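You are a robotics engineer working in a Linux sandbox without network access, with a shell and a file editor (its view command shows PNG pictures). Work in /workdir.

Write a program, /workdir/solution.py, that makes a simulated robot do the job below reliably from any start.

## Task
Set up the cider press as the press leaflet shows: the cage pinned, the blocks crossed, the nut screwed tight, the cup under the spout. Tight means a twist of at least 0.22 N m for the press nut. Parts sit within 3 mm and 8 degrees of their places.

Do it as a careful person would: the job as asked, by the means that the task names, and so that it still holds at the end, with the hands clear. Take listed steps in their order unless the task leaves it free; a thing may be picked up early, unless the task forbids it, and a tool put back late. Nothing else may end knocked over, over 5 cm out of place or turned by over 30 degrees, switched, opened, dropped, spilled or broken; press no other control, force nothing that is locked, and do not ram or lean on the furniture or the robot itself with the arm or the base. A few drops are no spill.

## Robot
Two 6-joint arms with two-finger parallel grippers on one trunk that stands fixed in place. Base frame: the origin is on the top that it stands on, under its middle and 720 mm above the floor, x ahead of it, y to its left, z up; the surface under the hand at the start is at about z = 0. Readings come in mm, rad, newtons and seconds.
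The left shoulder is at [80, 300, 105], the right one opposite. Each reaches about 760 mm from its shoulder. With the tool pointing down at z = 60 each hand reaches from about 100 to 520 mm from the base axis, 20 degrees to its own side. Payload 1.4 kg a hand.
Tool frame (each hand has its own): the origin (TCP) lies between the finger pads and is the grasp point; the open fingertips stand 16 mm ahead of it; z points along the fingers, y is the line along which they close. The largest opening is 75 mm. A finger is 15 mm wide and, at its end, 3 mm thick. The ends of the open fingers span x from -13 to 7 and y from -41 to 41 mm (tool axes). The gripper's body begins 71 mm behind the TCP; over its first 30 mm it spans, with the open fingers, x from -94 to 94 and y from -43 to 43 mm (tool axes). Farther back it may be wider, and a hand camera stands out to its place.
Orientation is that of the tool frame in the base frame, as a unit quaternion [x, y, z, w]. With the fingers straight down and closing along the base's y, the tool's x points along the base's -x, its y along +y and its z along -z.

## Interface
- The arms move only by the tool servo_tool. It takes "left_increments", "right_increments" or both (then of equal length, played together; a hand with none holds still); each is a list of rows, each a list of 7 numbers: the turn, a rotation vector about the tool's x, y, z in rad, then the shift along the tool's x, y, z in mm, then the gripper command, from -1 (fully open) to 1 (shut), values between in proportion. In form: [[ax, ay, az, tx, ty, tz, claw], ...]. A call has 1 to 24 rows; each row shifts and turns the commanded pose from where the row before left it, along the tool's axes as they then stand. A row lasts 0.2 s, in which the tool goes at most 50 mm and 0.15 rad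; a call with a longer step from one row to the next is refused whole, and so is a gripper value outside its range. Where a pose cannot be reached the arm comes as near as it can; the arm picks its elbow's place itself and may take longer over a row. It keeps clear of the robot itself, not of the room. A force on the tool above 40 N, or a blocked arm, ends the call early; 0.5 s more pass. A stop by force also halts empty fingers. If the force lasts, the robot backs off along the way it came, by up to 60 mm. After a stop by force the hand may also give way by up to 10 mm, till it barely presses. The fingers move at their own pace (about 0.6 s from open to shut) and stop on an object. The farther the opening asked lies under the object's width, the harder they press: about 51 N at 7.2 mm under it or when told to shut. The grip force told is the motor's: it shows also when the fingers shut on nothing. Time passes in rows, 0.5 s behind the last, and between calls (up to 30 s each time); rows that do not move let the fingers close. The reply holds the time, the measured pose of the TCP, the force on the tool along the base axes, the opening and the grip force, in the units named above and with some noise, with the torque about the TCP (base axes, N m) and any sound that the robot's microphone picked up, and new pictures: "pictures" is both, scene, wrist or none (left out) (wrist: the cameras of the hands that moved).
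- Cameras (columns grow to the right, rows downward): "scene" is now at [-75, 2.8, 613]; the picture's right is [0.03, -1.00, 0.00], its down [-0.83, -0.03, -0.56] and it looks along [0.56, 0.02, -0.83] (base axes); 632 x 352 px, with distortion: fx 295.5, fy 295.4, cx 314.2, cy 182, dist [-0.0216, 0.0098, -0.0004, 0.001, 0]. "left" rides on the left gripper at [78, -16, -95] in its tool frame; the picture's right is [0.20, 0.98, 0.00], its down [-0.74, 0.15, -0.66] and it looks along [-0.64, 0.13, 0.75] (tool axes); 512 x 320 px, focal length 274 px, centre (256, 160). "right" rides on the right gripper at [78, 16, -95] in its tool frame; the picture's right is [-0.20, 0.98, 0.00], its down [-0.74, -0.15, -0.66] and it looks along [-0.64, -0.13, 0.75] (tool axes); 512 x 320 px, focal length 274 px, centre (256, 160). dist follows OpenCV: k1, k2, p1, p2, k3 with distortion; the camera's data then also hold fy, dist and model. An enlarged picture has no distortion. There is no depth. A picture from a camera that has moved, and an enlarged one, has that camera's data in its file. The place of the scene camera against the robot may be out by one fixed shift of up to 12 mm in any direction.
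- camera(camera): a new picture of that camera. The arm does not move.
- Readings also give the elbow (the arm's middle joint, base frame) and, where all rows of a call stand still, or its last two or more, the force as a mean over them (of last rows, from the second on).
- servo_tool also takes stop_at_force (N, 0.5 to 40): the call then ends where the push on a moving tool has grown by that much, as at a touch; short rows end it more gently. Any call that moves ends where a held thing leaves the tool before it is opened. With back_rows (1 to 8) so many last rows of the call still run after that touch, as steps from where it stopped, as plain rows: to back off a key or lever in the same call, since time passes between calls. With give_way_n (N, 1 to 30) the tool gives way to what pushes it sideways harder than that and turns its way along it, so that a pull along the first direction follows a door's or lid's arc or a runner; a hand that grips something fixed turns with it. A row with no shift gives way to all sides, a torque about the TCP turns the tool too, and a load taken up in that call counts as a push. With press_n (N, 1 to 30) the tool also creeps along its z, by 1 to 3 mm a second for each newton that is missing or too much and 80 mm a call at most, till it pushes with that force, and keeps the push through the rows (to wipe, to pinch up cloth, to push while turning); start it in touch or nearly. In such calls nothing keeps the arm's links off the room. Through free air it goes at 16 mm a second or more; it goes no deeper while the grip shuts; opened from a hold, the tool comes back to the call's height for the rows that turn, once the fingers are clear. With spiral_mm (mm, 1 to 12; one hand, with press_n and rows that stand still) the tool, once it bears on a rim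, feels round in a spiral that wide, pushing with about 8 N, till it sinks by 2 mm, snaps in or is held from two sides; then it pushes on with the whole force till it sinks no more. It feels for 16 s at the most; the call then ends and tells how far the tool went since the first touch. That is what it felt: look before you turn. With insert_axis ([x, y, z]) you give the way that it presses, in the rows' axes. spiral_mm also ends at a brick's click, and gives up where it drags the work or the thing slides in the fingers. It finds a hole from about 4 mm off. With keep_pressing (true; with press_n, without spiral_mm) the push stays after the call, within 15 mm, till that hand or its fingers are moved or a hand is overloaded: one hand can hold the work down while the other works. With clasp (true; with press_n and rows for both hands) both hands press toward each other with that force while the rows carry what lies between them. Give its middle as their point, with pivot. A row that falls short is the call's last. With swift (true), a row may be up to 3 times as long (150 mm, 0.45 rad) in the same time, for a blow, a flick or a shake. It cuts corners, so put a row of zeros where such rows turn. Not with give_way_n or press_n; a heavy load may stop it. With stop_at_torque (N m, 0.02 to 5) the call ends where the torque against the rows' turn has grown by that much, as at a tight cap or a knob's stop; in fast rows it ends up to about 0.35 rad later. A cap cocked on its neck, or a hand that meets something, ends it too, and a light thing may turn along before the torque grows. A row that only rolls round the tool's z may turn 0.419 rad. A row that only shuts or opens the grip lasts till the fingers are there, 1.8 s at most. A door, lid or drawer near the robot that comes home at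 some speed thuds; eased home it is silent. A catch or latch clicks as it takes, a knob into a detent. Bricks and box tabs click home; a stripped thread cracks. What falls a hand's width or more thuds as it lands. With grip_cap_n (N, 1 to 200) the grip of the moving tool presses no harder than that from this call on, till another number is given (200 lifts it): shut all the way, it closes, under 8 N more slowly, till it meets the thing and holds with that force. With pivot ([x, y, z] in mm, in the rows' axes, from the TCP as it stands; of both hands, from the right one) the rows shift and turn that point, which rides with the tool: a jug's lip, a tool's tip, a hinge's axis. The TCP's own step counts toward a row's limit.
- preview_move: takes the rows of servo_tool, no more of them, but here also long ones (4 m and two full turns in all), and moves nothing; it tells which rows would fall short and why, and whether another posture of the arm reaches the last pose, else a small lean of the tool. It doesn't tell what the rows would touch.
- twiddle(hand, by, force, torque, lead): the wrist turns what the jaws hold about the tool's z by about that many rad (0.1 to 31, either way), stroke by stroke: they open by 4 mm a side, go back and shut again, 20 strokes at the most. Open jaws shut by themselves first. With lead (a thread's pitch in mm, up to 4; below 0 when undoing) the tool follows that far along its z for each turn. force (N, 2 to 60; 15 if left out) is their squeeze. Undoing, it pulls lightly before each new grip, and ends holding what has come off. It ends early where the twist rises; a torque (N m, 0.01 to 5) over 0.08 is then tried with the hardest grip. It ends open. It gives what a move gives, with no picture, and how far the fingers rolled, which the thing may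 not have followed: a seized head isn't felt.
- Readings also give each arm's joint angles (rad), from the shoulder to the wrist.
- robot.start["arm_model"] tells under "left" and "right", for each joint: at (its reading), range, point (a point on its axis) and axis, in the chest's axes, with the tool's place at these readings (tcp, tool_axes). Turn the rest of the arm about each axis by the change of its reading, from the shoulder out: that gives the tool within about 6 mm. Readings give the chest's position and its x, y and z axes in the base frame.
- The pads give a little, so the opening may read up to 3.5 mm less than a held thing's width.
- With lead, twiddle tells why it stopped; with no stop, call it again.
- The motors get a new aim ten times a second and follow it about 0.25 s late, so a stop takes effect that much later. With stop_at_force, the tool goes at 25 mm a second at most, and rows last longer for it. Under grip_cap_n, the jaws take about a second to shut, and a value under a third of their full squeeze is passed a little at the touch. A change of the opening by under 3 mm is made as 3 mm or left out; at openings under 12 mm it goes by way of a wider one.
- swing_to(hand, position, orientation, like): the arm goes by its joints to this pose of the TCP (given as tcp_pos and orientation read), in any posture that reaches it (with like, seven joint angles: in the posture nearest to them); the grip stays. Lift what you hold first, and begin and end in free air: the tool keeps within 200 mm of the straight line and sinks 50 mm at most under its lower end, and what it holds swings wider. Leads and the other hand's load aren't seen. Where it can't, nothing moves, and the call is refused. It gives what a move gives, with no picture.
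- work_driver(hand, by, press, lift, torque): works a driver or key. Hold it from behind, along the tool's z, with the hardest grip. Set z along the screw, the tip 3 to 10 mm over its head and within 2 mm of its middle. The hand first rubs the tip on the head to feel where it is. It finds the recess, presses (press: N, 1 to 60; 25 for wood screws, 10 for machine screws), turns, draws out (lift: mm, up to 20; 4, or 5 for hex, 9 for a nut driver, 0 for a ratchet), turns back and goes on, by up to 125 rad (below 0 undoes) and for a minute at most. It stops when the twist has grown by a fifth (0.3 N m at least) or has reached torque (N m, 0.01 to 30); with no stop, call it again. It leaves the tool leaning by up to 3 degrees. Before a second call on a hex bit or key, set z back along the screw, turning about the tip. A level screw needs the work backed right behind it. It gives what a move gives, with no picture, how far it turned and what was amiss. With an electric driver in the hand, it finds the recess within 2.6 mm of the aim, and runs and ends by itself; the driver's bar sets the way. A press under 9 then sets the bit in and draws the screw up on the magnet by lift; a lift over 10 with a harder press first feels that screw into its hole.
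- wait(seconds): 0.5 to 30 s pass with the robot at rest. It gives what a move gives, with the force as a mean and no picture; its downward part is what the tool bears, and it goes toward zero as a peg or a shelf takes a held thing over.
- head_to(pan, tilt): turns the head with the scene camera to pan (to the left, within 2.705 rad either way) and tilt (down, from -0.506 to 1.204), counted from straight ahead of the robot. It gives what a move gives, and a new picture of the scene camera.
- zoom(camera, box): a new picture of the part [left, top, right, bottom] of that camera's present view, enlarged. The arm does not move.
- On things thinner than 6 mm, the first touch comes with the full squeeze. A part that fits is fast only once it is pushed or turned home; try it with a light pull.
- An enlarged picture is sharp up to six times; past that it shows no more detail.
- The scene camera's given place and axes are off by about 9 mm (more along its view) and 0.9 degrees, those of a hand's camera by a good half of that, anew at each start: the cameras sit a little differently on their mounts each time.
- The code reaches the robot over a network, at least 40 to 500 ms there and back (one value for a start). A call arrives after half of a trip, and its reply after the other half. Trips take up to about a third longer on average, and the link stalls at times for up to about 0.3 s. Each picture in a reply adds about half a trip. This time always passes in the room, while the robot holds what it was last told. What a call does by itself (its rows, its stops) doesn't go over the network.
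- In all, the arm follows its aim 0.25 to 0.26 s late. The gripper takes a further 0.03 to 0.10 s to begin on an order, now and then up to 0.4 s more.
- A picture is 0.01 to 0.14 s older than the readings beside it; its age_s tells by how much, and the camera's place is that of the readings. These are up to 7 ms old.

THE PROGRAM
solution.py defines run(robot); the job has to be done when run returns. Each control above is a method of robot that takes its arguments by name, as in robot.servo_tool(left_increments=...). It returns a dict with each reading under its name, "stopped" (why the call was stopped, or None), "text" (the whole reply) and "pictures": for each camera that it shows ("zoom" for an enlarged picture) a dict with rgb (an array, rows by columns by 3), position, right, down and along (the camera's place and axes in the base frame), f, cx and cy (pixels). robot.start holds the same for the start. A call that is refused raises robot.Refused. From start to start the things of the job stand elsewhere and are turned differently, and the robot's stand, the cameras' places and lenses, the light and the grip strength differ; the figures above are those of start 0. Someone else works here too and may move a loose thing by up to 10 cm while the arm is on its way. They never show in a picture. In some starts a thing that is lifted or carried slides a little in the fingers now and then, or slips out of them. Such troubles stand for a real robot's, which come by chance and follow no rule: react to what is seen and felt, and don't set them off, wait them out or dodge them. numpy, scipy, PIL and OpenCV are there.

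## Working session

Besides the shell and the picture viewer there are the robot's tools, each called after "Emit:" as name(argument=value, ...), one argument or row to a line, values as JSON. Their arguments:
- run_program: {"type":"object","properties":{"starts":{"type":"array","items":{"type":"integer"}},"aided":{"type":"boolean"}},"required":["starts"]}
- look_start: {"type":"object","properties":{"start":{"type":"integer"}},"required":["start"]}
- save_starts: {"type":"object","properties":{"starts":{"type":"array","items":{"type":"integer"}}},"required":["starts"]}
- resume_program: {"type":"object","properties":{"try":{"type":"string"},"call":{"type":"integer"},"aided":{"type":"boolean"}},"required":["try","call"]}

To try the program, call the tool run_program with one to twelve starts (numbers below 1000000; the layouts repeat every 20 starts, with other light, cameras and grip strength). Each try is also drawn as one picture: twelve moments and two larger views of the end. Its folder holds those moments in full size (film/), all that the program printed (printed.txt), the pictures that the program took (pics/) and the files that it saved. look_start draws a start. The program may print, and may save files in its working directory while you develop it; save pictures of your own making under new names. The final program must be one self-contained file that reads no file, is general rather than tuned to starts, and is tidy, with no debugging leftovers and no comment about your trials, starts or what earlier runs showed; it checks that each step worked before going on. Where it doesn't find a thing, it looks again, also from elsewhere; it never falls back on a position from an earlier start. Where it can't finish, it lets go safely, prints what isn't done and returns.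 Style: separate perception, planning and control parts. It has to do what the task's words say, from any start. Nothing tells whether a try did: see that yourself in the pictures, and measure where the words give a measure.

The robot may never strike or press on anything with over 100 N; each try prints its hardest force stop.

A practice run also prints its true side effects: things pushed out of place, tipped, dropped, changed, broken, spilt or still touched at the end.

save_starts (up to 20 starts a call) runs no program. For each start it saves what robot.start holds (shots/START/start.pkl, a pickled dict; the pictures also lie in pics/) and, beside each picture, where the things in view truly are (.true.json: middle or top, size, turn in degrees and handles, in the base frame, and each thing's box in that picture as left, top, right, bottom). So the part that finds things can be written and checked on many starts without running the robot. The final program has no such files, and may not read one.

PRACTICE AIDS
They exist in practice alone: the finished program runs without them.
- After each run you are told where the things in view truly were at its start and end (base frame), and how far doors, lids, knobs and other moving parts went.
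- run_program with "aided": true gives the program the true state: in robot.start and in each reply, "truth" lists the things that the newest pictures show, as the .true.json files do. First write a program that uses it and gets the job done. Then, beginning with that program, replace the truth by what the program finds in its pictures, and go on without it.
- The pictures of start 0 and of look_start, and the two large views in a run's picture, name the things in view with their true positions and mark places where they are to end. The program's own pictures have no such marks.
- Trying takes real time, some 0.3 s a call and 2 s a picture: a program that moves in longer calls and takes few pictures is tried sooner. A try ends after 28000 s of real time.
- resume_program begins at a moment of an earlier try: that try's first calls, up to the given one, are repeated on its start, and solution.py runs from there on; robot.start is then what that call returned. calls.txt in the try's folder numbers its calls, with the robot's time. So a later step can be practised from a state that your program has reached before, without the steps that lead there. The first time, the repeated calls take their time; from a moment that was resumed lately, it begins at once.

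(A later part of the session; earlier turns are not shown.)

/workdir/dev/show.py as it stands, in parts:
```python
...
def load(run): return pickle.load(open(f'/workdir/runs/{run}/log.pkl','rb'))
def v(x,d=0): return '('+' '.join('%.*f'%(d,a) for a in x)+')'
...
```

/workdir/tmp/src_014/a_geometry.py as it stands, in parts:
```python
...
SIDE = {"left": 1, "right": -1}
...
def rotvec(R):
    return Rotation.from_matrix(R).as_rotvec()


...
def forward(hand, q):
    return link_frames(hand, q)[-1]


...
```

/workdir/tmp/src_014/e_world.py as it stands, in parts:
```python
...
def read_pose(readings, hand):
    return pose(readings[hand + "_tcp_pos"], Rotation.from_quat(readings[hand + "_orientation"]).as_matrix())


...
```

```bash
cd /workdir; cat src/j_job.py
```

```text
# ======================================================================================
# The job
# ======================================================================================

MOST_TRIES, MOST_TROUBLES, MOST_NUT_MOVES = 7, 16, 24


class Job:
    def __init__(self, robot):
        self.world = World(robot.start)
        self.watcher, self.planner, self.arms = Watcher(robot, self.world), Planner(self.world), Arms(robot, self.world)
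        self.skills = Skills(self.world, self.watcher, self.planner, self.arms)
        self.steps, self.tight = leaflet_steps(), False

    # ---- finding things

    def begin(self):
        """Finds the things with the head; then each hand's camera looks at them, which ties the arms to the head."""
        world, watcher = self.world, self.watcher
        for hand in SIDE:
            watcher.calibrate(Picture(self.arms.readings["pictures"][hand], hand))
        self.skills.unfold()
        watcher.aim_head()
        watcher.survey()
        for hand in SIDE:
            own = [world.centre(t) for t in world.of_kind(*PARTS) if (world.centre(t)[1] > 0) == (hand == "left")]
            views = [(np.median(own, axis=0), 370)] if own else []
            for point, distance in views + [(world.centre(press), 330) for press in world.of_kind(PRESS)]:
                picture = self.skills.look_from(hand, point, distance)
                if picture:
                    watcher.calibrate(picture)
                    watcher.observe(picture, most=10)
        self.look_round(PRESS, *PARTS)

    def look_round(self, *kinds):
        """While things of these kinds are missing, the hands look wherever the head does not see."""
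        watcher, tried = self.watcher, []
        while set(kinds) & set(watcher.missing()) and len(tried) < 12:
            spots = np.array([p for p in watcher.unseen if all(norm(p - other) > 90 for other in tried)])
            if not len(spots):
                return
            point = spots[(np.linalg.norm(spots[:, None] - spots, axis=-1) < 110).sum(1).argmax()]
            tried.append(point)
            if picture := self.skills.look_from("left" if point[1] > 0 else "right", point):
                watcher.observe(picture)
                watcher.search(picture, (point[:2] - 150, point[:2] + 150))

    def look_for(self, kind):
        """Looks for things of a kind on the table, and also on the press if one has fallen."""
        self.skills.park()
        self.watcher.survey()
        for press in self.world.of_kind(PRESS) if kind in self.watcher.fallen and kind in self.watcher.missing() else ():
            self.watcher.search_fall(self.world.centre(press))
        self.look_round(kind)

    def look_again(self, kind):
        """Looks for the things of a kind, doubting those that did not show very well, and at each loose one from near by."""
        for thing in self.loose(kind):
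            thing.doubted = thing.evidence < SURE_FIND
        self.look_for(kind)
        for thing in self.loose(kind):
            centre = self.world.centre(thing)
            if picture := self.skills.look_from("left" if centre[1] > 0 else "right", centre, 280):
                self.watcher.observe(picture, [thing])

    def review(self):
        """With the arms out of the way, looks closely at the press and at all that is in place."""
        world, press = self.world, self.press()
        self.skills.park()
        if cup := self.occupant(self.steps[-1]):
            world.loosen(cup, 2.0)
            self.watcher.zoom_on(world.centre(cup) + [20, 0, 0], 60, [press, cup])
        self.watcher.zoom_on(apply(world.pose(press), [-30, 0, 110]), 130, [press, *filter(None, map(self.occupant, self.steps))])
        for step in self.steps:
            thing = self.occupant(step)
            if thing and not thing.seated and step.kind not in (PIN, NUT):
                off, lean = abs(self.height(thing) - step.place[2, 3]), tilt(world.pose(thing))
                if off < 2.8 and lean < 0.05 or (step.kind is CUP and off < 6 and lean < 0.1):
                    world.seat(thing, press, step.place[2, 3])

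    # ---- what is where

    def press(self):
        if not self.world.of_kind(PRESS):
            raise Trouble("the press is not found")
        return self.world.of_kind(PRESS)[0]

    def height(self, thing):
        return (inv(self.world.pose(self.press())) @ self.world.pose(thing))[2, 3]

    def goal(self, step):
        """A part's place. The second half and the pins go by the eyes that are there."""
        world, T = self.world, self.world.pose(self.press()) @ step.place
        if step.kind is HIGH_HALF and (low := self.occupant(self.steps[0])):
            return pose([*(0.7 * world.pose(low) + 0.3 * T)[:2, 3], T[2, 3]], rz(heading(world.pose(low)) + np.pi))
        if step.kind is PIN and all(halves := self.halves()):
            eyes = [apply(world.pose(half), [side * step.place[0, 3], 0, 56]) for half, side in zip(halves, (1, -1))]
            return pose([*(0.35 * eyes[0] + 0.65 * eyes[1])[:2], T[2, 3]], T[:3, :3])
        return T

    def occupant(self, step):
        """The thing that is at a step's place, well or badly; None if there is none."""
        goal = self.world.pose(self.press()) @ step.place
        for thing in self.world.of_kind(step.kind):
            sideways, upward, angle = step.misfit(self.world.pose(thing), goal)
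            if not (thing.lost or thing.hand) and sideways < 16 and -14 < upward < 32 and angle < 0.6:
                return thing

    def halves(self):
        return [self.occupant(step) for step in self.steps if step.kind in HALVES]

    def loose(self, kind):
        placed = [self.occupant(step) for step in self.steps if step.kind is kind]
        return [thing for thing in self.world.of_kind(kind) if not thing.lost and thing not in placed]

    def in_place(self, step):
        """Tells whether a step is done. A part that has just been put down is held to closer limits than the task's."""
        thing = self.occupant(step)
        if not thing or step.kind is NUT:
            return bool(thing) and self.tight and abs(self.height(thing) - NUT_SEAT) < 3
        sideways, upward, angle = step.misfit(self.world.pose(thing), self.goal(step))
        share = 0.95 if step.kind in GUIDED or self.covers(step) else np.clip(0.45 + 0.15 * step.tries, 0.8 * step.passed, 0.95)
        fits = sideways < (5 if step.kind in GUIDED else 3 * share) and abs(upward) < 3 + 2 * step.passed and angle < 0.14 * share
        step.passed |= fits
        return fits

    def covers(self, step):
        """The steps whose parts lie on top of this one's, the highest first."""
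        return [other for other in reversed(self.steps) if other.lies_on(step) and self.occupant(other)]

    def locked(self, step):
        """The pins hold the cage, and the nut holds the stack."""
        holders = [s for s in self.steps if s.kind is (PIN if step.kind in HALVES else NUT if step.kind in STACKED else None)]
        return bool(holders) and all(map(self.occupant, holders))

    def next_step(self):
        """The first step that is not done. A part that lies about right is left so once its tries are spent."""
        for step in self.steps:
            if not (self.in_place(step) or self.locked(step) or (step.tries == MOST_TRIES and self.occupant(step))):
                return step

    def way(self, step):
        """The shifts by which a part comes to its place. A lid has to pass both the spindle and the cage."""
        goal, aside = self.goal(step), np.zeros(3)
        if step.kind is LID and all(halves := self.halves()):
            aside[:2] = 0.5 * np.mean([(self.world.pose(half) - goal)[:2, 3] for half in halves], axis=0)
        return step.way @ goal[:3, :3].T + aside

    def landmarks(self, step):
        """The press, and the parts that a step's part has to fit between."""
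        kinds = HALVES + (LID,) if step.kind is LID else HALVES if step.kind in HALVES + (PIN,) else ()
        return [self.press(), *filter(None, (self.occupant(s) for s in self.steps if s.kind in kinds and s is not step))]

    def site(self, step, thing, way=None, turned=None):
        return Site(self.planner, thing, lambda: self.goal(step), self.way(step) if way is None else way, RELEASE_ROOM,
                    turned or step.spins, self.landmarks(step))

    # ---- doing a step

    def plan(self, step):
        """The best way to bring a part to a step's place. One that lies on the press comes first."""
        world, planner, there = self.world, self.planner, self.occupant(step)
        picks = [planner.pick_site(there, self.way(step))] if there else map(planner.pick_site, self.loose(step.kind))
        axis, plans = world.pose(self.press())[:2, 3], []
        for pick in picks:
            place = self.site(step, pick.thing)
            plans.append(planner.transfer(pick, place) or (not upright(pick.goal()) and planner.turning_round(pick, place)))
        return min(filter(None, plans), default=None,
                   key=lambda plan: plan.cost - 10 * (norm(world.centre(plan.thing)[:2] - axis) < 105))

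    def pull_near(self, kind):
        for thing in self.loose(kind) if kind in (PLATE, WASHER) else ():
            if how := self.planner.drag(thing):
                self.skills.drag(thing, *how)

    def dare_more(self, _):
        self.planner.least_room = SCANT_ROOM

    def make_room(self):
        """Parts that lie so near the press that it would bar the hand once it is built up are moved away first."""
        world, planner, press = self.world, self.planner, self.world.pose(self.press())
        for kind, step in {step.kind: step for step in self.steps[2:]}.items():
            ahead = [s.kind.shape.solids.at(press @ s.place) for s in self.steps[:self.steps.index(step)]]
            for thing in self.loose(kind):
                if norm((world.centre(thing) - press[:3, 3])[:2]) < 290 and not planner.taking(planner.pick_site(thing, ahead=ahead), 3.5):
                    if plan := planner.transfer(planner.pick_site(thing), self.site(step, thing), ahead):
                        self.skills.take(plan)
                        self.skills.put(planner.spot_site(thing, plan.spot, RELEASE_ROOM), surely=False)

    def bring(self, step):
        """Takes a part, anew from a spot on the table if no one grip will do, and puts it in its place."""
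        skills = self.skills
        for _ in range(4):
            self.planner.least_room = USUAL_ROOM
            plan = self.plan(step)
            for remedy in (self.look_again, self.pull_near, self.dare_more, self.pull_near):
                if not plan:
                    remedy(step.kind)
                    plan = self.plan(step)
            if not plan:
                raise Trouble(f"no {step.kind.name} is found within reach")
            skills.take(plan)
            if plan.spot is None:
                return skills.put(self.site(step, plan.thing))
            skills.put(self.planner.spot_site(plan.thing, plan.spot, RELEASE_ROOM), surely=False)
        raise Trouble(f"no grip on the {step.kind.name} suits its place")

    def take_up(self, thing, way):
        plan = self.planner.taking(self.planner.pick_site(thing, way))
        if not plan:
            raise Trouble(f"the fingers cannot get at the {thing.kind.name}")
        self.skills.take(plan)

    def adjust(self, step, thing):
        """Lifts a part a little and puts it right."""
        self.take_up(thing, [3 * UP])
        return self.skills.put(self.site(step, thing, [3 * UP], [step.nearest_spin(self.world.pose(thing), self.goal(step))]))

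    def screw(self, step, nut):
        """Runs the nut down till about a turn is left, and does the rest in a grip, which does not push the press."""
        def turns_left():
            return (min(self.height(nut), THREAD_START - PITCH * nut.turns) - NUT_SEAT) / PITCH

        self.watcher.find_turn(nut, [self.watcher.scene_picture(self.world.centre(nut), 65)])
        for _ in range(MOST_NUT_MOVES):
            if turns_left() > 1.5:
                self.skills.stir(nut, 2 * np.pi * min(turns_left() - 0.85, 3.0), self.landmarks(step))
            elif self.skills.stroke(nut, self.landmarks(step)):
                self.tight = True
                return
        raise Trouble("the nut does not seat")

    def do(self, step):
        thing = self.occupant(step)
        sideways, upward, angle = step.misfit(self.world.pose(thing), self.goal(step)) if thing else (np.inf,) * 3
        if step.kind is NUT and thing and (thing.turns or (sideways < 3 and upward < 3 and angle < 0.12)):
            return self.screw(step, thing)
        for other in self.covers(step):
            if cover := self.occupant(other):
                other.passed = False
                self.take_up(cover, self.way(other))
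                self.skills.set_down(cover)
        near = sideways < 8 and abs(upward) < 3 and step.kind not in (PIN, NUT)
        if not (self.adjust(step, thing) if near else self.bring(step)):
            raise Trouble(f"{step.name} does not show in its place")

    def recover(self):
        """Gets the hands free and clear, and looks at everything anew."""
        world, skills, watcher = self.world, self.skills, self.watcher
        for hand in SIDE:
            skills.withdraw(hand)
            if self.arms.load[hand]:
                skills.set_down(self.arms.load[hand])
        skills.park()
        world.jolt(1.0, 0.02)
        for thing in [thing for thing in world.things if thing.fallen]:
            world.things.remove(thing)
            watcher.fallen.add(thing.kind)
            watcher.search_fall(world.centre(thing))
        watcher.survey()

    def advance(self):
        """Does the first step that is not done. Tells whether there is more to do."""
        if not self.world.of_kind(PRESS):
            self.look_for(PRESS)
        self.review()
        step = self.next_step()
        if not step or step.tries == MOST_TRIES:
            return False
        if step is self.steps[0]:
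            self.make_room()
        if step.tries in (2, 4) and not self.occupant(step):
            self.look_again(step.kind)
        step.tries, step.passed = step.tries + 1, False
        self.do(step)
        return True

    def leave(self):
        """Lets go of whatever is still held, as low as the hand gets, and takes the hands clear."""
        for hand in SIDE:
            if self.arms.load[hand]:
                thing = self.arms.load[hand]
                drop = apply(self.world.pose(thing), thing.shape.hull)[:, 2].min()
                self.arms.glide(hand, [shifted(self.world.tool(hand), -drop * UP)], SLOW, stop_at_force=8)
                self.arms.release(hand, self.arms.width[hand] + PICK_ROOM)
                self.skills.withdraw(hand)
        self.skills.park()

    def report(self):
        found = self.world.of_kind(PRESS)
        left = [step.name for step in self.steps if not (found and self.in_place(step))]
        print("Not done: " + ", ".join(left) + "." if left else "The press is set up.")

    def run(self):
        action, troubles = self.begin, 0
        while action and troubles < MOST_TROUBLES:
            try:
                action = None if action() is False else self.advance
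            except Trouble as trouble:
                print(f"Trouble: {trouble}.")
                action, troubles = self.recover, troubles + 1
        try:
            self.leave()
        except Trouble as trouble:
            print(f"Trouble: {trouble}.")
        self.report()


def run(robot):
    Job(robot).run()
```

```bash
cd /workdir; cat src/f_watch.py; sed -n 298,310p src/g_plan.py
```

```text
# ======================================================================================
# Perception: taking pictures, following known things and finding missing ones
# ======================================================================================

TABLE = ((40, -580), (660, 580))
SPOTS = np.array([[x, y, 15.0] for x in range(100, 600, 40) for y in range(-540, 541, 40)])
MODEL_ERROR = {LEAFLET: 3.0, CAGE_BOARD: 1.2, BLOCK_BOARD: 2.5, CUP: 0.4}
GOOD_MATCH = 0.42
LIKELY_FIND, FAIR_FIND, GOOD_FIND, SURE_FIND = 0.48, 0.56, 0.64, 0.7


class Watcher:
    def __init__(self, robot, world):
        self.robot, self.world = robot, world
        self.scene = robot.start["pictures"]["scene"]
        self.unseen, self.fallen = SPOTS, set()

    # ---- pictures

    def aim_head(self):
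        self.scene = self.robot.head_to(pan=0.0, tilt=1.0)["pictures"]["scene"]

    def zoom(self, middle, half_width):
        height, width = self.scene["rgb"].shape[:2]
        half = np.array([1, height / width]) * min(half_width, width / 2)
        middle = np.clip(middle, half, [width, height] - half)
        return self.robot.zoom(camera="scene", box=[float(v) for v in (*(middle - half), *(middle + half))])["pictures"]["zoom"]

    def scene_picture(self, point, radius):
        """An enlarged view of a ball round a point."""
        view = Picture(self.scene, "scene")
        middle, depth = view.project(self.world.eye(view), point)
        return Picture(self.zoom(middle, max(1.8 * radius * view.f / depth, view.width / 12)), "scene")

    def table_picture(self):
        height, width = self.scene["rgb"].shape[:2]
        middle, f = np.array([width, height]) / 2, self.scene["f"]
        spots = [(u * wide, v) for v, wide in ((-0.3, 0.85), (0.13, 1)) for u in (-0.68, 0.68, 0)]
        return merged_picture([self.zoom(middle, width / 2)] + [self.zoom(middle + f * np.array(s), 0.44 * f) for s in spots])

    def hand_picture(self, hand):
        picture = Picture(self.robot.camera(camera=hand)["pictures"][hand], hand)
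        self.world.take_picture(picture)
        return picture

    def robot_blockers(self, picture):
        world, own = self.world, picture.camera
        if own == "scene":
            return [(world.robot_solids(), 2 + max(world.doubt(hand) for hand in SIDE) / 2)]
        return [(fingers_shape(world.gap[own]).solids.at(world.tool(own)), 1.5),
                (world.robot_solids([hand for hand in SIDE if hand != own]), 6)]

    # ---- following known things

    def calibrate(self, picture):
        """The fingers in a hand's own picture tell how the camera sits on the hand."""
        world, hand = self.world, picture.camera
        eye, tool = world.eye(picture), world.tool(hand)
        terms = [((hand, "mount"), -adjoint(inv(tool) @ eye))]
        fit = Fit(fingers_shape(world.gap[hand]), tool, picture, eye, world.filter.spread(terms) + variances(0.3, 0.002))
        if fit.match > GOOD_MATCH:
            world.measure(terms, fit, picture, 0.3)

    def anchor(self, picture):
        """The arms' feet in the head's picture tell how that camera stands to the arms."""
        world, eye = self.world, self.world.eye(picture)
        terms = [(key, -J) for key, J in world.eye_terms(picture)]
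        fit = Fit(FEET, np.eye(4), picture, eye, world.filter.spread(terms), self.robot_blockers(picture))
        if fit.match > GOOD_MATCH:
            world.measure(terms, fit, picture, 0.6)

    def observe(self, picture, focus=(), most=5):
        """Corrects the estimate by a picture. Returns the things that it clearly shows; marks those that it lacks."""
        world, robot = self.world, self.robot_blockers(picture)
        eye, size = world.eye(picture), {}
        for thing in (thing for thing in world.things if not thing.lost):
            pixels, depth = picture.project(eye, apply(world.pose(thing), thing.shape.skin[::5]))
            inside = pixels[picture.holds(pixels) & (depth > 20)]
            if len(inside) > 2 and thing.kind is not LEAFLET:
                size[thing] = np.ptp(inside, axis=0).sum() / (4 if thing.kind in BOARDS else 1)
        others = sorted((thing for thing in size if thing not in focus and size[thing] > 45), key=lambda t: -size[t])
        chosen = others[:max(most - len(focus), 2)] + [thing for thing in focus if thing in size]
        self.register(picture, [thing for thing in size if not thing.hand], robot)
        for thing in sorted(chosen, key=lambda t: (t in focus and not t.fitted, -size[t])):
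            thing.shown = self.follow(thing, picture, robot + self.neighbours(thing, size), thing in focus)
        return [thing for thing in chosen if thing.shown]

    def neighbours(self, thing, things):
        return [(Solids.joined([self.world.solids(t) for t in things if t is not thing and not t.lost] + [STAND]), -0.3)]

    def register(self, picture, things, blockers):
        """Where the eye's place is still in doubt, all things in view are first matched as one."""
        world, eye = self.world, self.world.eye(picture)
        if not things:
            return
        anchor = min(things, key=lambda thing: norm(world.centre(thing) - apply(eye, [0, 0, 200])))
        T, terms = world.pose(anchor), world.seen_terms(anchor, picture)
        cov = world.filter.spread(terms)
        if np.trace(about(-anchor.shape.centre, cov)[:3, :3]) > 7 ** 2:
            group = Group([(thing.shape, inv(T) @ world.pose(thing)) for thing in things])
            fit = Fit(group, T, picture, eye, cov, blockers)
            if fit.match > 0.25:
                world.measure(terms, fit, picture, 1.5)

    def leeways(self, thing, picture):
        """How far off a part may be sought, as (shift, turn). A held one is not where other things' edges would mislead."""
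        if not thing.hand:
            return [(4, None)]
        hemmed = self.world.solids(thing).gap_to(self.neighbours(thing, self.world.things)[0][0], 8) < 6
        return [] if hemmed or (picture.camera == "scene" and thing.shown) else [(3, 0.12), (8, 0.3)]

    def follow(self, thing, picture, blockers, closely):
        """Fits one thing; one that is watched closely is also sought a little way off. Tells whether it shows."""
        world = self.world
        if thing.kind in PARTS:
            world.loosen(thing, 0.15)
        T, eye, terms = world.pose(thing), world.eye(picture), world.seen_terms(thing, picture)
        cov = world.filter.spread(terms) + world.slack(thing, 0.5)
        fit = Fit(thing.shape, T, picture, eye, cov, blockers)
        samples = fit.samples
        if len(samples) < 16:
            return False
        share = len(samples) / samples.in_view * samples.framed
        for wider in self.leeways(thing, picture) if closely and thing.kind in PARTS and share > 0.2 else ():
            if fit.match < 0.62:
                again = Fit(thing.shape, T, picture, eye, cov + world.slack(thing, *wider), blockers)
                if again.match > max(fit.match + 0.1 + 0.05 * thing.fitted, 0.5):
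                    thing.seated = False
                    world.loosen(thing, *wider)
                    fit = again
        if thing.kind.colour and not (thing.hand or thing.fitted or thing.kind.colour(*fit.samples.tint(picture))):
            fit.match *= 0.65
        thing.share = share
        if share > 0.3 and fit.match < 0.25:
            thing.misses += 1
            if thing.kind in PARTS and not (thing.hand or thing.turns):
                thing.lost |= share > 0.4 and (fit.match < 0.15 or not thing.fitted)
        if fit.match < GOOD_MATCH - 0.08 * (thing.kind not in PARTS) or (not closely and len(samples) < 30 and share < 0.6):
            return False
        world.measure(terms, fit, picture, MODEL_ERROR.get(thing.kind, 0.25))
        thing.misses = 0
        if closely and share > 0.65:
            self.count_staves(thing, picture, blockers)
        return True

    def count_staves(self, thing, picture, blockers):
        """A cage half looks much the same when it is turned by a stave; its eyes tell which is right."""
        if thing.kind in HALVES and picture.camera == "scene":
            world, T, eye = self.world, self.world.pose(thing), self.world.eye(picture)
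            fits = [Fit(thing.shape, T @ pose(R=rz(n * np.pi / 9)), picture, eye, world.slack(thing, 1.5), blockers, shifts=False)
                    for n in (0, 1, -1)]
            scores = [fit.match + 0.2 * mark_shows(thing.kind, fit.pose, picture, eye, blockers) for fit in fits]
            if max(scores) > scores[0] + 0.05:
                world.turn_frame(thing, inv(T) @ fits[np.argmax(scores)].pose)
                world.loosen(thing, 1.5)

    def look(self, hand, focus=()):
        return self.observe(self.hand_picture(hand), focus)

    def zoom_on(self, point, radius, focus=()):
        return self.observe(self.scene_picture(point, radius), focus)

    def sees(self, hand, thing):
        """Tells whether a hand's camera shows a thing where it is believed to be. If the arm's place is well known,
        the head's camera may stand in."""
        return thing in self.look(hand, [thing]) or (
            self.world.doubt(hand) < 2.5 and thing in self.zoom_on(self.world.centre(thing), thing.shape.radius + 25, [thing]))

    def inspect(self, hand, thing, landmarks=()):
        """Looks at a thing from two sides, with a hand and with the head. Tells whether either shows it."""
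        focus = [*landmarks, thing]
        return thing in self.look(hand, focus) + self.zoom_on(self.world.centre(thing), thing.shape.radius + 25, focus)

    def find_turn(self, thing, pictures):
        """Finds how a thing with two folds has been turned about its axis. A picture counts by how much of it it shows."""
        world, T, cov = self.world, self.world.pose(thing), variances([1.5, 1.5, 2], [0.02, 0.02, 0.12])
        fits, votes = [], []
        for picture in pictures:
            blockers = self.robot_blockers(picture) + self.neighbours(thing, world.things)
            fits.append([Fit(thing.shape, T @ pose(R=rz(a)), picture, world.eye(picture), cov, blockers, shifts=False)
                         for a in np.arange(16) * np.pi / 16])
            scores, shares = np.array([(fit.score, fit.seen * fit.samples.framed) for fit in fits[-1]]).T
            votes.append((scores - np.average(scores, weights=shares + 1e-6)) * shares)
        angle = np.sum(votes, axis=0).argmax()
        best = fits[np.argmax(votes, axis=0)[angle]][angle]
        if best.match > GOOD_MATCH and best.seen * best.samples.framed > 0.3:
            world.turn_frame(thing, pose(R=rz(heading(inv(T) @ best.pose))))
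            world.loosen(thing, 0.2, [0, 0, 0.06])

    # ---- finding missing things

    def missing(self):
        return [kind for kind in KINDS if sum(not thing.doubted for thing in self.world.of_kind(kind)) < kind.count]

    def survey(self):
        """Checks all known things in a picture of the whole table and searches it for the others."""
        world, picture = self.world, self.table_picture()
        if not world.things:
            self.anchor(picture)
        world.things = [thing for thing in world.things if thing.fitted or not thing.lost]
        for thing in world.things:
            thing.lost, thing.share = False, 0.0
        shown = self.observe(picture, world.things)
        gone = [thing for thing in world.of_kind(*PARTS) if thing.lost or (thing.share > 0.4 and not thing.fitted)]
        gone += [press for press in world.of_kind(PRESS) if press.misses > 2]
        gone = [thing for thing in gone if not (thing in shown or thing.hand)]
        self.fallen |= {thing.kind for thing in gone if thing.fitted}
        world.things = [thing for thing in world.things if thing not in gone]
        self.unseen = SPOTS
        self.search(picture, TABLE)

    def search_fall(self, point):
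        """Looks round a place over which something has fallen; by the press it may lie on top of other things."""
        by_press = any(norm((self.world.pose(press)[:3, 3] - point)[:2]) < 170 for press in self.world.of_kind(PRESS))
        self.search(self.scene_picture(point * [1, 1, 0] + 50 * UP, 140), (point[:2] - 150, point[:2] + 150),
                    (0, 50, 110, 155) if by_press else (0,))

    def search(self, picture, box, floors=(0,)):
        world, eye, robot = self.world, self.world.eye(picture), self.robot_blockers(picture)
        known = [STAND] + [world.solids(thing) for thing in world.things if thing.kind not in BOARDS]
        box = np.clip(box, *TABLE)
        finder = Finder(picture, eye, box, robot + [(solids, -0.3) for solids in known], floors)
        found = []
        for kinds, least, tilted in ((KINDS[:-2], GOOD_FIND, False), (KINDS, LIKELY_FIND, True)):
            for kind in kinds:
                while kind in self.missing() and (thing := self.find(finder, kind, least, tilted)):
                    found.append(thing)
        for thing in sorted(found, key=lambda t: t.kind in PARTS):
            if len(floors) == 1 or all(norm((world.centre(thing) - world.pose(p)[:3, 3])[:2]) > 110 for p in world.of_kind(PRESS)):
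                world.rest(thing)
        spots = self.unseen
        covered = ~picture.holds(picture.project(eye, spots)[0], 25) | ((spots[:, :2] < box[0]) | (spots[:, :2] > box[1])).any(1)
        for solids, margin in finder.blockers:
            covered |= solids.hide(spots, eye[:3, 3], margin + 10)
        taken = Solids.joined([STAND] + [world.solids(thing) for thing in world.of_kind(PRESS, LEAFLET)]).top_under(spots) > 0
        self.unseen = spots[covered & ~taken]

    def find(self, finder, kind, least, tilted):
        """Adds one more thing of a kind if the picture has one; if all are there, in place of a doubted one."""
        world, picture, known = self.world, finder.picture, self.world.of_kind(kind)
        fit = finder.best(kind, [world.centre(thing) for thing in known], tilted or kind in self.fallen, kind in self.fallen)
        rival = min(known, key=lambda thing: (not thing.doubted, thing.evidence)) if len(known) == kind.count else None
        if fit.evidence < least or (rival and fit.evidence < max(rival.evidence + 0.05, FAIR_FIND)):
            return None
        if rival:
            world.things.remove(rival)
        if kind in HALVES and not world.of_kind(*HALVES):
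            kind = max(HALVES, key=lambda half: finder.mark(half, fit.pose))
        thing = world.add(kind, world.eye(picture) @ inv(finder.eye) @ fit.pose)
        thing.evidence, thing.doubted = fit.evidence, kind in PARTS and fit.evidence < FAIR_FIND
        fit.drive = fit.drive - fit.information @ fit.twist
        world.measure(world.seen_terms(thing, picture), fit, picture, MODEL_ERROR.get(kind, 0.25))
        self.count_staves(thing, picture, finder.blockers)
        if kind not in BOARDS:
            finder.explain(kind.shape.solids.at(finder.eye @ inv(world.eye(picture)) @ world.pose(thing)))
        return thing
        if thing.kind is PIN and not lying:
            holders = [world.pose(board) @ pose([*at, BOARD_TOP]) for board in world.of_kind(CAGE_BOARD) for at in PIN_HOLDERS]
            yield from (T for T in holders if shape.solids.at(T).gap_to(others) > 5)
            return
        grid = np.array([[x, y, 0.0] for x in range(150, 500, 25) for y in range(-450, 451, 25)])
        stance = pose(R=world.pose(thing)[:3, :3] if lying else None)
        stance = shifted(stance, -apply(stance, shape.centre) * [1, 1, 0] - apply(stance, shape.hull)[:, 2].min() * UP)
        foot = shape.skin[apply(stance, shape.skin)[:, 2] < 5][::3]
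        regions = ([290, 40, 0], 3), ([250, -330, 0], 5), (world.centre(thing) * [1, 1, 0], 6)
        for turn in turns(12)[:12 if lying else 12 // (thing.kind.folds or 12)]:
            taken = []
            for middle, count in regions if len(world.of_kind(*BOARDS)) == 2 else regions[:1]:
                for point in grid[np.argsort(np.linalg.norm(grid - middle, axis=1))[:200]]:
```

```bash
cd /workdir; cat dev/pred.py; cat dev/rec.py; cat dev/state.py; cat dev/gauge.py
```

```text
"""pred.py VARIANT UPTO RUNS: how well the hand's place against the things is foreseen after long moves"""
from perc import *
exec(open('/workdir/dev/feet.py').read().split('ims=[]')[0].split('def gauge')[1].join(['def gauge','']))
var=sys.argv[1]
if 'n' in var: Watcher.anchor=lambda s,p:0
if 'b' in var:
    I0=World.__init__
    def init(s,start):
        s._b=False; I0(s,start)
        for h in SIDE: s.filter.add((h,'base'),np.zeros(6),variances(float(os.environ.get('BS',4)),float(os.environ.get('BT',0.008))))
    World.__init__=init
    World.tool=lambda s,h: moved(pose([60,300*SIDE[h],0]),s.filter.value[h,'base'])@pose([-60,-300*SIDE[h],0])@moved(forward(h,s.joints(h)),s.filter.value[h,'play'])
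    T0=World.tool_terms
    World.tool_terms=lambda s,h,q=None: T0(s,h,q)+[((h,'base'),adjoint(pose([60,300*SIDE[h],0])))]
for run in sys.argv[3:]:
    st={'last':{},'e':[]}
    def before(S,o):
        st['b']=None
        if o['op']=='observe' and S.P.camera!='scene':
            h=S.P.camera; T=S.W.read[h]; far=norm((T-st['last'].get(h,T+999))[:3,3])>120; st['last'][h]=T
            f=[t for t in S.focus if not t.hand]
            if far and f and S.i>40: st['b']=(h,f[0],apply(inv(S.W.tool(h)),S.W.centre(f[0])),S.W.centre(f[0]),S.W.tool(h))
    def each(S,o):
        if st.get('b') and o['op']=='observe':
            h,t,p,c,T=st['b']; st['b']=None
            if t in S.shown: st['e'].append((h=='left',norm((inv(S.W.tool(h))@S.W.pose(t))[:3,:3]@t.shape.centre+(inv(S.W.tool(h))@S.W.pose(t))[:3,3]-p),norm((S.W.tool(h)-T)[:3,3])))
        if S.reply.get('truth') and o['op']=='observe' and S.P.camera=='scene' and S.focus and S.focus[0].kind is PRESS:
            t=true_of(S.reply['truth'],'press',S.W.centre(S.focus[0]))
            if t: st['g']=apply(S.W.pose(S.focus[0]),CENTRE['press'])-t['centre'],np.degrees(rotvec(S.W.filter.value['scene'][:3,:3]))
    S=replay(run,int(sys.argv[2]),each,before); e=np.array(st['e'])
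    print(var,run,'n',len(e),'rel mean %.2f rms %.2f max %.1f'%(e[:,1].mean(),np.sqrt((e[:,1]**2).mean()),e[:,1].max()),'tool mean %.2f'%e[:,2].mean(),'press off',v(st['g'][0],1),'scene',v(st['g'][1],1),' '.join(v(S.W.filter.value[h,'base'][:3],1)+v(np.degrees(S.W.filter.value[h,'base'][3:]),1) for h in SIDE) if 'b' in var else '',flush=True)
# ---- practice add-on: watchdog + recorder
import signal, pickle, time, traceback
LOG = []; EVENTS = []; STATE = {'calls': 0, 'job': None, 'depth': 0}
class Recorder:
    def __init__(self, robot):
        self.robot, self.start, self.Refused = robot, robot.start, robot.Refused
        LOG.append(('start', {}, self.strip(robot.start)))
    def strip(self, r):
        e = {k: v for k, v in r.items() if k not in ('pictures', 'text')}
        e['pictures'] = {c: {k: v for k, v in p.items() if k != 'rgb'} for c, p in r.get('pictures', {}).items()}
        if r.get('stopped') or any(w in r.get('text', '') for w in ('sound', 'heard', 'microphone')): e['text'] = r.get('text')
        return e
    def __getattr__(self, name):
        def call(**kw):
            STATE['calls'] += 1
            try: r = getattr(self.robot, name)(**kw)
            except self.Refused as e:
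                LOG.append((name, kw, {'refused': str(e)})); raise
            LOG.append((name, kw, self.strip(r))); return r
        return call
def snapshot():
    w = STATE['job'].world
    return [(t.kind.name, w.pose(t), t.hand, t.lost, t.fitted, t.turns, t.fallen) for t in w.things]
def note(tag, **data):
    EVENTS.append(dict(tag=tag, call=STATE['calls'], **data))
def label_of(a):
    out = []
    for x in a:
        x = getattr(x, 'thing', x)
        out.append(x if isinstance(x, str) else str(getattr(x, 'name', None) or getattr(getattr(x, 'kind', None), 'name', '')))
    return ' '.join(filter(None, out))
def traced(cls, name):
    inner = getattr(cls, name)
    def outer(self, *a, **k):
        t = time.process_time(); label = label_of(a)
        if a and isinstance(a[0], Transfer): label += ' %s %.1f%s' % (a[0].hand, a[0].cost, ' via' * (a[0].spot is not None))
        note('>' + name, label=label)
        try: return inner(self, *a, **k)
        except Trouble as e: note('!' + name, label=str(e)); raise
        finally: note('<' + name, label=label, cpu=time.process_time() - t)
    setattr(cls, name, outer)
def pack(x):
    w = STATE['job'].world
    if isinstance(x, Thing): return {'thing': w.things.index(x) if x in w.things else None}
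    if isinstance(x, Picture): return {'picture': x.camera}
    return type(x)(map(pack, x)) if isinstance(x, (list, tuple)) else x
def logged(cls, name):
    inner = getattr(cls, name)
    def outer(self, *a, **k):
        top = not STATE['depth'] and STATE['job']
        if top: e = dict(tag='op', op=name, args=pack(a), kw=k, before=snapshot(), fallen=[x.name for x in STATE['job'].watcher.fallen])
        STATE['depth'] += 1
        try: r = inner(self, *a, **k)
        finally: STATE['depth'] -= 1
        if top:
            w = STATE['job'].world
            EVENTS.append(dict(e, call=STATE['calls'], after=snapshot(), result=pack(r), tools={h: w.tool(h) for h in SIDE}, joints={h: w.filter.value[h, 'joints'].copy() for h in SIDE},
                               eye=next((w.eye(x) for x in a if isinstance(x, Picture)), w.eye(Picture(self.scene, 'scene')) if name == 'survey' else None)))
        return r
    setattr(cls, name, outer)
def recorded(robot, main, limit=10500):
    def boom(*a): raise RuntimeError('watchdog')
    signal.signal(signal.SIGALRM, boom); signal.alarm(limit)
    for name in ('begin', 'do', 'recover', 'look_for', 'look_again', 'screw', 'adjust', 'review', 'make_room', 'leave'): traced(Job, name)
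    for name in ('take', 'lower', 'land', 'let_go', 'drag', 'stir', 'stroke', 'set_down', 'withdraw'): traced(Skills, name)
    for name in ('observe', 'calibrate', 'survey', 'search', 'find_turn'): logged(Watcher, name)
    for name in ('turn_frame', 'attach', 'detach', 'jolt', 'loosen', 'seat'): logged(World, name)
    try:
        STATE['job'] = job = Job(Recorder(robot)); main(job)
    except Exception: print(traceback.format_exc()[-700:])
    signal.alarm(0)
    pickle.dump((LOG, EVENTS), open('log.pkl', 'wb'))
def start_id(robot):
    return {295.5: 0, 276.4: 1, 238.8: 2, 282.9: 3, 229.6: 4, 272.0: 5, 234.1: 6, 251.2: 7, 238.6: 8, 248.5: 9, 271.7: 10, 229.5: 11, 240.0: 12, 230.0: 13, 253.5: 14, 244.6: 15, 296.8: 16, 221.0: 17, 282.1: 18, 275.8: 19}.get(round(robot.start['pictures']['scene']['f'], 1), -1)
def run(robot):
    recorded(robot, lambda job: job.run())
"""state(run, call): the job's estimate at a logged moment, on the kinematic stand-in"""
import sys; sys.path.insert(0,'/workdir/dev')
exec(open('/workdir/dev/fake.py').read().split("if __name__")[0])
def state(run,call):
    LOG,EV=pickle.load(open(f'/workdir/runs/{run}/log.pkl','rb')); sid=int(run.split('start')[1])%20
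    R,J=setup(sid); W=J.world; W.things=[]
    ops=[e for e in EV if e['tag']=='op' and e['call']<=call]; e=ops[-1]
    for n,T,h,lost,fitted,tn,fallen in e['after']:
        t=W.add(BY[n],T); t.lost,t.fitted,t.turns=lost,fitted,tn
    for h in SIDE:
        if 'joints' in e: W.filter.value[h,'joints']=e['joints'][h]; continue
        A,b=[],[]
        for o in ops[-120:]:
            r=next(c[2] for c in LOG[o['call']::-1] if h+'_tcp_pos' in c[2]); q=inverse(h,read_pose(r,h)); q2=inverse(h,o['tools'][h])
            if q is not None and q2 is not None: A.append(error_basis(q)); b.append(q2-q)
        A=np.vstack(A); b=np.hstack(b); W.filter.value[h,'joints']=np.linalg.solve(A.T@A+0.3*np.eye(15),A.T@b)
    for h in SIDE: R.T[h]=forward(h,PARK); W.arm_at(h,R.T[h],PARK)
    W.filter.cov*=1e-4
    return R,J,LOG,EV
"""gauge.py RUNS: replays the beginning; how far is the estimate's frame from the true one, and are all things found?"""
from perc import *
exec(open('/workdir/dev/feet.py').read().split('ims=[]')[0].split('def gauge')[1].join(['def gauge','']))
import perc
F0=Watcher.anchor
for run in sys.argv[1:]:
    R=Replay(run); upto=next(e['call'] for e in R.EV if e.get('op')=='observe' and e['args'][0]=={'picture':'scene'}); out=[]
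    def each(S,o):
        if o['op']=='survey' or (S.i==upto and o['op']=='observe'):
            G,res=gauge(R,{'after':[(t.kind.name,S.W.pose(t)) for t in S.W.things]})
            out.append('G %s %s res %.1f'%(v(apply(G,[290,0,0])-[290,0,0],1),v(np.degrees(rotvec(G[:3,:3])),1),res))
            if o['op']=='survey':
                truth=next(R.LOG[i][2]['truth'] for i in range(12,0,-1) if R.LOG[i][0]=='head_to')
                bad=['%s@%s e%.2f'%(t.kind.name,v(S.W.centre(t)),t.evidence) for t in S.W.things if t.kind.name in CENTRE and (not (tr:=true_of(truth,t.kind.name,S.W.centre(t))) or norm(apply(S.W.pose(t),CENTRE[t.kind.name])-tr['centre'])>20)]
                out.append('missing %s false %s'%([k.name for k in S.V.missing()],bad))
    S=replay(run,upto,each)
    print(run,' | '.join(out),'doubt %.1f %.1f'%tuple(S.W.doubt(h) for h in SIDE),flush=True)
```

```bash
cd /workdir/dev; export OMP_NUM_THREADS=1 OPENBLAS_NUM_THREADS=1; cat perc.py | head -90; cat > /tmp/qq.py <<'E'
import sys; sys.path.insert(0,'/workdir/dev')
from perc import *
for run in ('014_start68','014_start63','014_start56','014_start47'):
    LOG,EV=pickle.load(open(f'/workdir/runs/{run}/log.pkl','rb'))
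    for h in SIDE:
        d=[]
        for c in LOG:
            r=c[2]
            if h+'_tcp_pos' in r:
                T=read_pose(r,h); F=forward(h,np.delete(r[h+'_joint angles'],2)); d.append(np.r_[(T-F)[:3,3],np.degrees(rotvec(T[:3,:3]@F[:3,:3].T))])
        d=np.array(d); print(run,h,v(d.mean(0),1),v(d.std(0),1))
E
python3 /tmp/qq.py
```

```text
"""perc.py RUN from to [show calls..]: replays a try's perception with the present source and compares it with the truth.
   LOGGED=1: draws the logged estimate instead (fast)"""
from show import *
from replay import Replay
import cv2
def overlay(W,P,sc=2,things=None,eye=None,most=130):
    im=cv2.resize(P.rgb[:,:,::-1],None,fx=sc,fy=sc,interpolation=cv2.INTER_CUBIC); im=np.clip((im/255.)**0.6*280,0,255).astype('u1')
    if not most: return im
    th=things or [(t.shape,W.pose(t)) for t in W.things if not t.lost]; eye=W.eye(P) if eye is None else eye
    rb=Watcher.robot_blockers(type('o',(),{'world':W}),P) if W else []
    if W and P.camera!='scene': th.append((fingers_shape(W.gap[P.camera]),W.tool(P.camera)))
    for k,(sh,T) in enumerate(th):
        own=isinstance(sh,Group)
        s=Samples(sh,T,P,eye,[(o.solids.at(X),-0.3) for o,X in th if X is not T]+([] if own else rb),most=most)
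        for p in s.pixels: cv2.circle(im,tuple(np.round((p+0.5)*sc*4-2).astype(int)),4,(255,255,0) if own else (0,255,0),-1,cv2.LINE_AA,2)
    return im
def montage(ims,cols,out='/workdir/tmp/m.png'):
    H=max(i.shape[0] for i in ims);Wd=max(i.shape[1] for i in ims)
    ims=[cv2.copyMakeBorder(i,0,H-i.shape[0],0,Wd-i.shape[1],0) for i in ims]
    while len(ims)%cols: ims.append(np.zeros_like(ims[0]))
    if os.path.exists(out): os.remove(out)
    cv2.imwrite(out,np.vstack([np.hstack(ims[i:i+cols]) for i in range(0,len(ims),cols)]))
def replay(run,upto=10**9,each=None,before=None):
    R=Replay(run); OPS={}
    for e in R.EV:
        if 'op' in e: OPS.setdefault(e['call'],[]).append(e)
    W=World(R.start); V=Watcher(R,W); S=type('S',(),{})(); S.W,S.V,S.R,S.P=W,V,R,None
    def match(rec):
        n,T,h=rec[:3]; c=apply(T,BY[n].shape.centre); ts=[t for t in W.things if t.kind.name==n and t.hand==h]
        t=min(ts,key=lambda t:norm(W.centre(t)-c),default=None)
        return t if t and norm(W.centre(t)-c)<45 else None
    def unpack(x,M):
        if isinstance(x,dict) and 'thing' in x: return None if x['thing'] is None else M[x['thing']]
        if isinstance(x,dict) and 'picture' in x: return S.P
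        if isinstance(x,list): return [y for y in (unpack(y,M) for y in x) if y is not None]
        return tuple(unpack(y,M) for y in x) if isinstance(x,tuple) else x
    zooms=[]; V.table_picture=lambda: merged_picture(zooms[-7:]); last=[]
    for i,(n,kw,r) in enumerate(R.LOG):
        if i>upto: break
        if 'refused' in r: continue
        if i and 'clock' in r: W.take(r)
        S.i,S.reply=i,r
        if n in('camera','zoom','head_to'):
            c,d=list(R.reply(i)['pictures'].items())[0]
            if n=='head_to': V.scene=d
            elif n=='zoom': zooms=zooms[-7:]+[d]; S.P=Picture(d,'scene')
            else: S.P=Picture(d,c); W.take_picture(S.P)
        for o in OPS.get(i,[]):
            M=[match(rec) for rec in o['before']]
            if len(o['before'])<len(last):
                for rec in last:
                    if not any(b[0]==rec[0] and norm((b[1]-rec[1])[:3,3])<1 for b in o['before']) and match(rec) and match(rec) not in M: W.things.remove(match(rec))
            last=o['after']; V.fallen={BY[k] for k in o['fallen']}
            for t,rec in zip(M,o['before']):
                if t: t.fitted,t.turns=rec[4:6]
            if i==0: h=list(SIDE)[OPS[0].index(o) if OPS[0][0] is o else 1]; S.P=Picture(R.start['pictures'][h],h)
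            args=unpack(o['args'],M); S.focus=args[1] if o['op']=='observe' and len(args)>1 else []
            if args and args[0] is None: print(i,'no thing for',o['op']); continue
            if o['op'] in('turn_frame','attach'):
                t=args[0]; T=o['before'][M.index(t)][1]
                W.turn_frame(t,min(turns(t.kind.folds or 360),key=lambda s:-np.trace(inv(W.pose(t)@s)@T)))
            if before: before(S,o)
            S.shown=getattr(V if hasattr(V,o['op']) else W,o['op'])(*args,**o['kw'])
            if each: each(S,o)
        if each and i not in OPS and n in('camera','zoom'): S.focus=[]; each(S,{'op':'picture'})
    return S
def errors(S,ts):
    out=[]
    for t in ts:
        if t.kind.name not in CENTRE: continue
        T=S.W.pose(t); c=apply(T,CENTRE[t.kind.name]); tr=true_of(S.reply.get('truth',[]),t.kind.name,c)
        if tr: out.append('%s%s%s%s %s t%.0f/%d'%(t.kind.name[:4],'*'*bool(t.hand),'' if t in S.shown else '?','L'*bool(t.lost),v(c-tr['centre'],1),np.degrees(tilt(T)),tr['tilt']))
    return ' | '.join(out)
if __name__=='__main__':
    run=sys.argv[1]; a,b=map(int,sys.argv[2:4]); show=list(map(int,sys.argv[4:])); ims=[]
    def each(S,o):
        if a<=S.i and o['op']=='observe': print(S.i,S.P.camera[0],errors(S,S.focus or S.shown),'doubt %.1f %.1f'%tuple(S.W.doubt(h) for h in SIDE))
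        if S.i in show and o['op'] in('observe','picture','survey','search'):
            ims.append(overlay(S.W,S.P,float(os.environ.get('SC',1.25)),most=int(os.environ.get('MOST',130)))); cv2.putText(ims[-1],str(S.i),(3,16),0,0.6,(0,255,255),2)
    replay(run,b,each)
    if ims: montage(ims,int(os.environ.get('COLS',2)))
014_start68 left (-0.0 -0.0 -0.0 0.0 0.0 0.0) (0.1 0.2 0.3 0.0 0.1 0.1)
014_start68 right (0.1 0.0 -0.1 -0.0 0.0 0.0) (0.2 0.2 0.3 0.1 0.1 0.1)
014_start63 left (0.2 -0.0 -0.2 0.0 0.0 -0.0) (0.3 0.2 0.4 0.1 0.1 0.1)
014_start63 right (0.0 0.0 -0.1 0.0 -0.0 0.0) (0.2 0.2 0.3 0.1 0.1 0.1)
014_start56 left (0.1 -0.1 0.0 -0.0 0.0 -0.0) (0.2 0.3 0.3 0.1 0.1 0.1)
014_start56 right (0.1 0.0 -0.0 -0.0 0.0 -0.0) (0.2 0.2 0.3 0.1 0.1 0.1)
014_start47 left (0.1 0.2 0.0 -0.0 -0.0 0.0) (0.2 0.2 0.3 0.0 0.1 0.1)
014_start47 right (0.1 0.0 -0.0 0.0 -0.0 0.0) (0.2 0.2 0.3 0.1 0.1 0.1)
```

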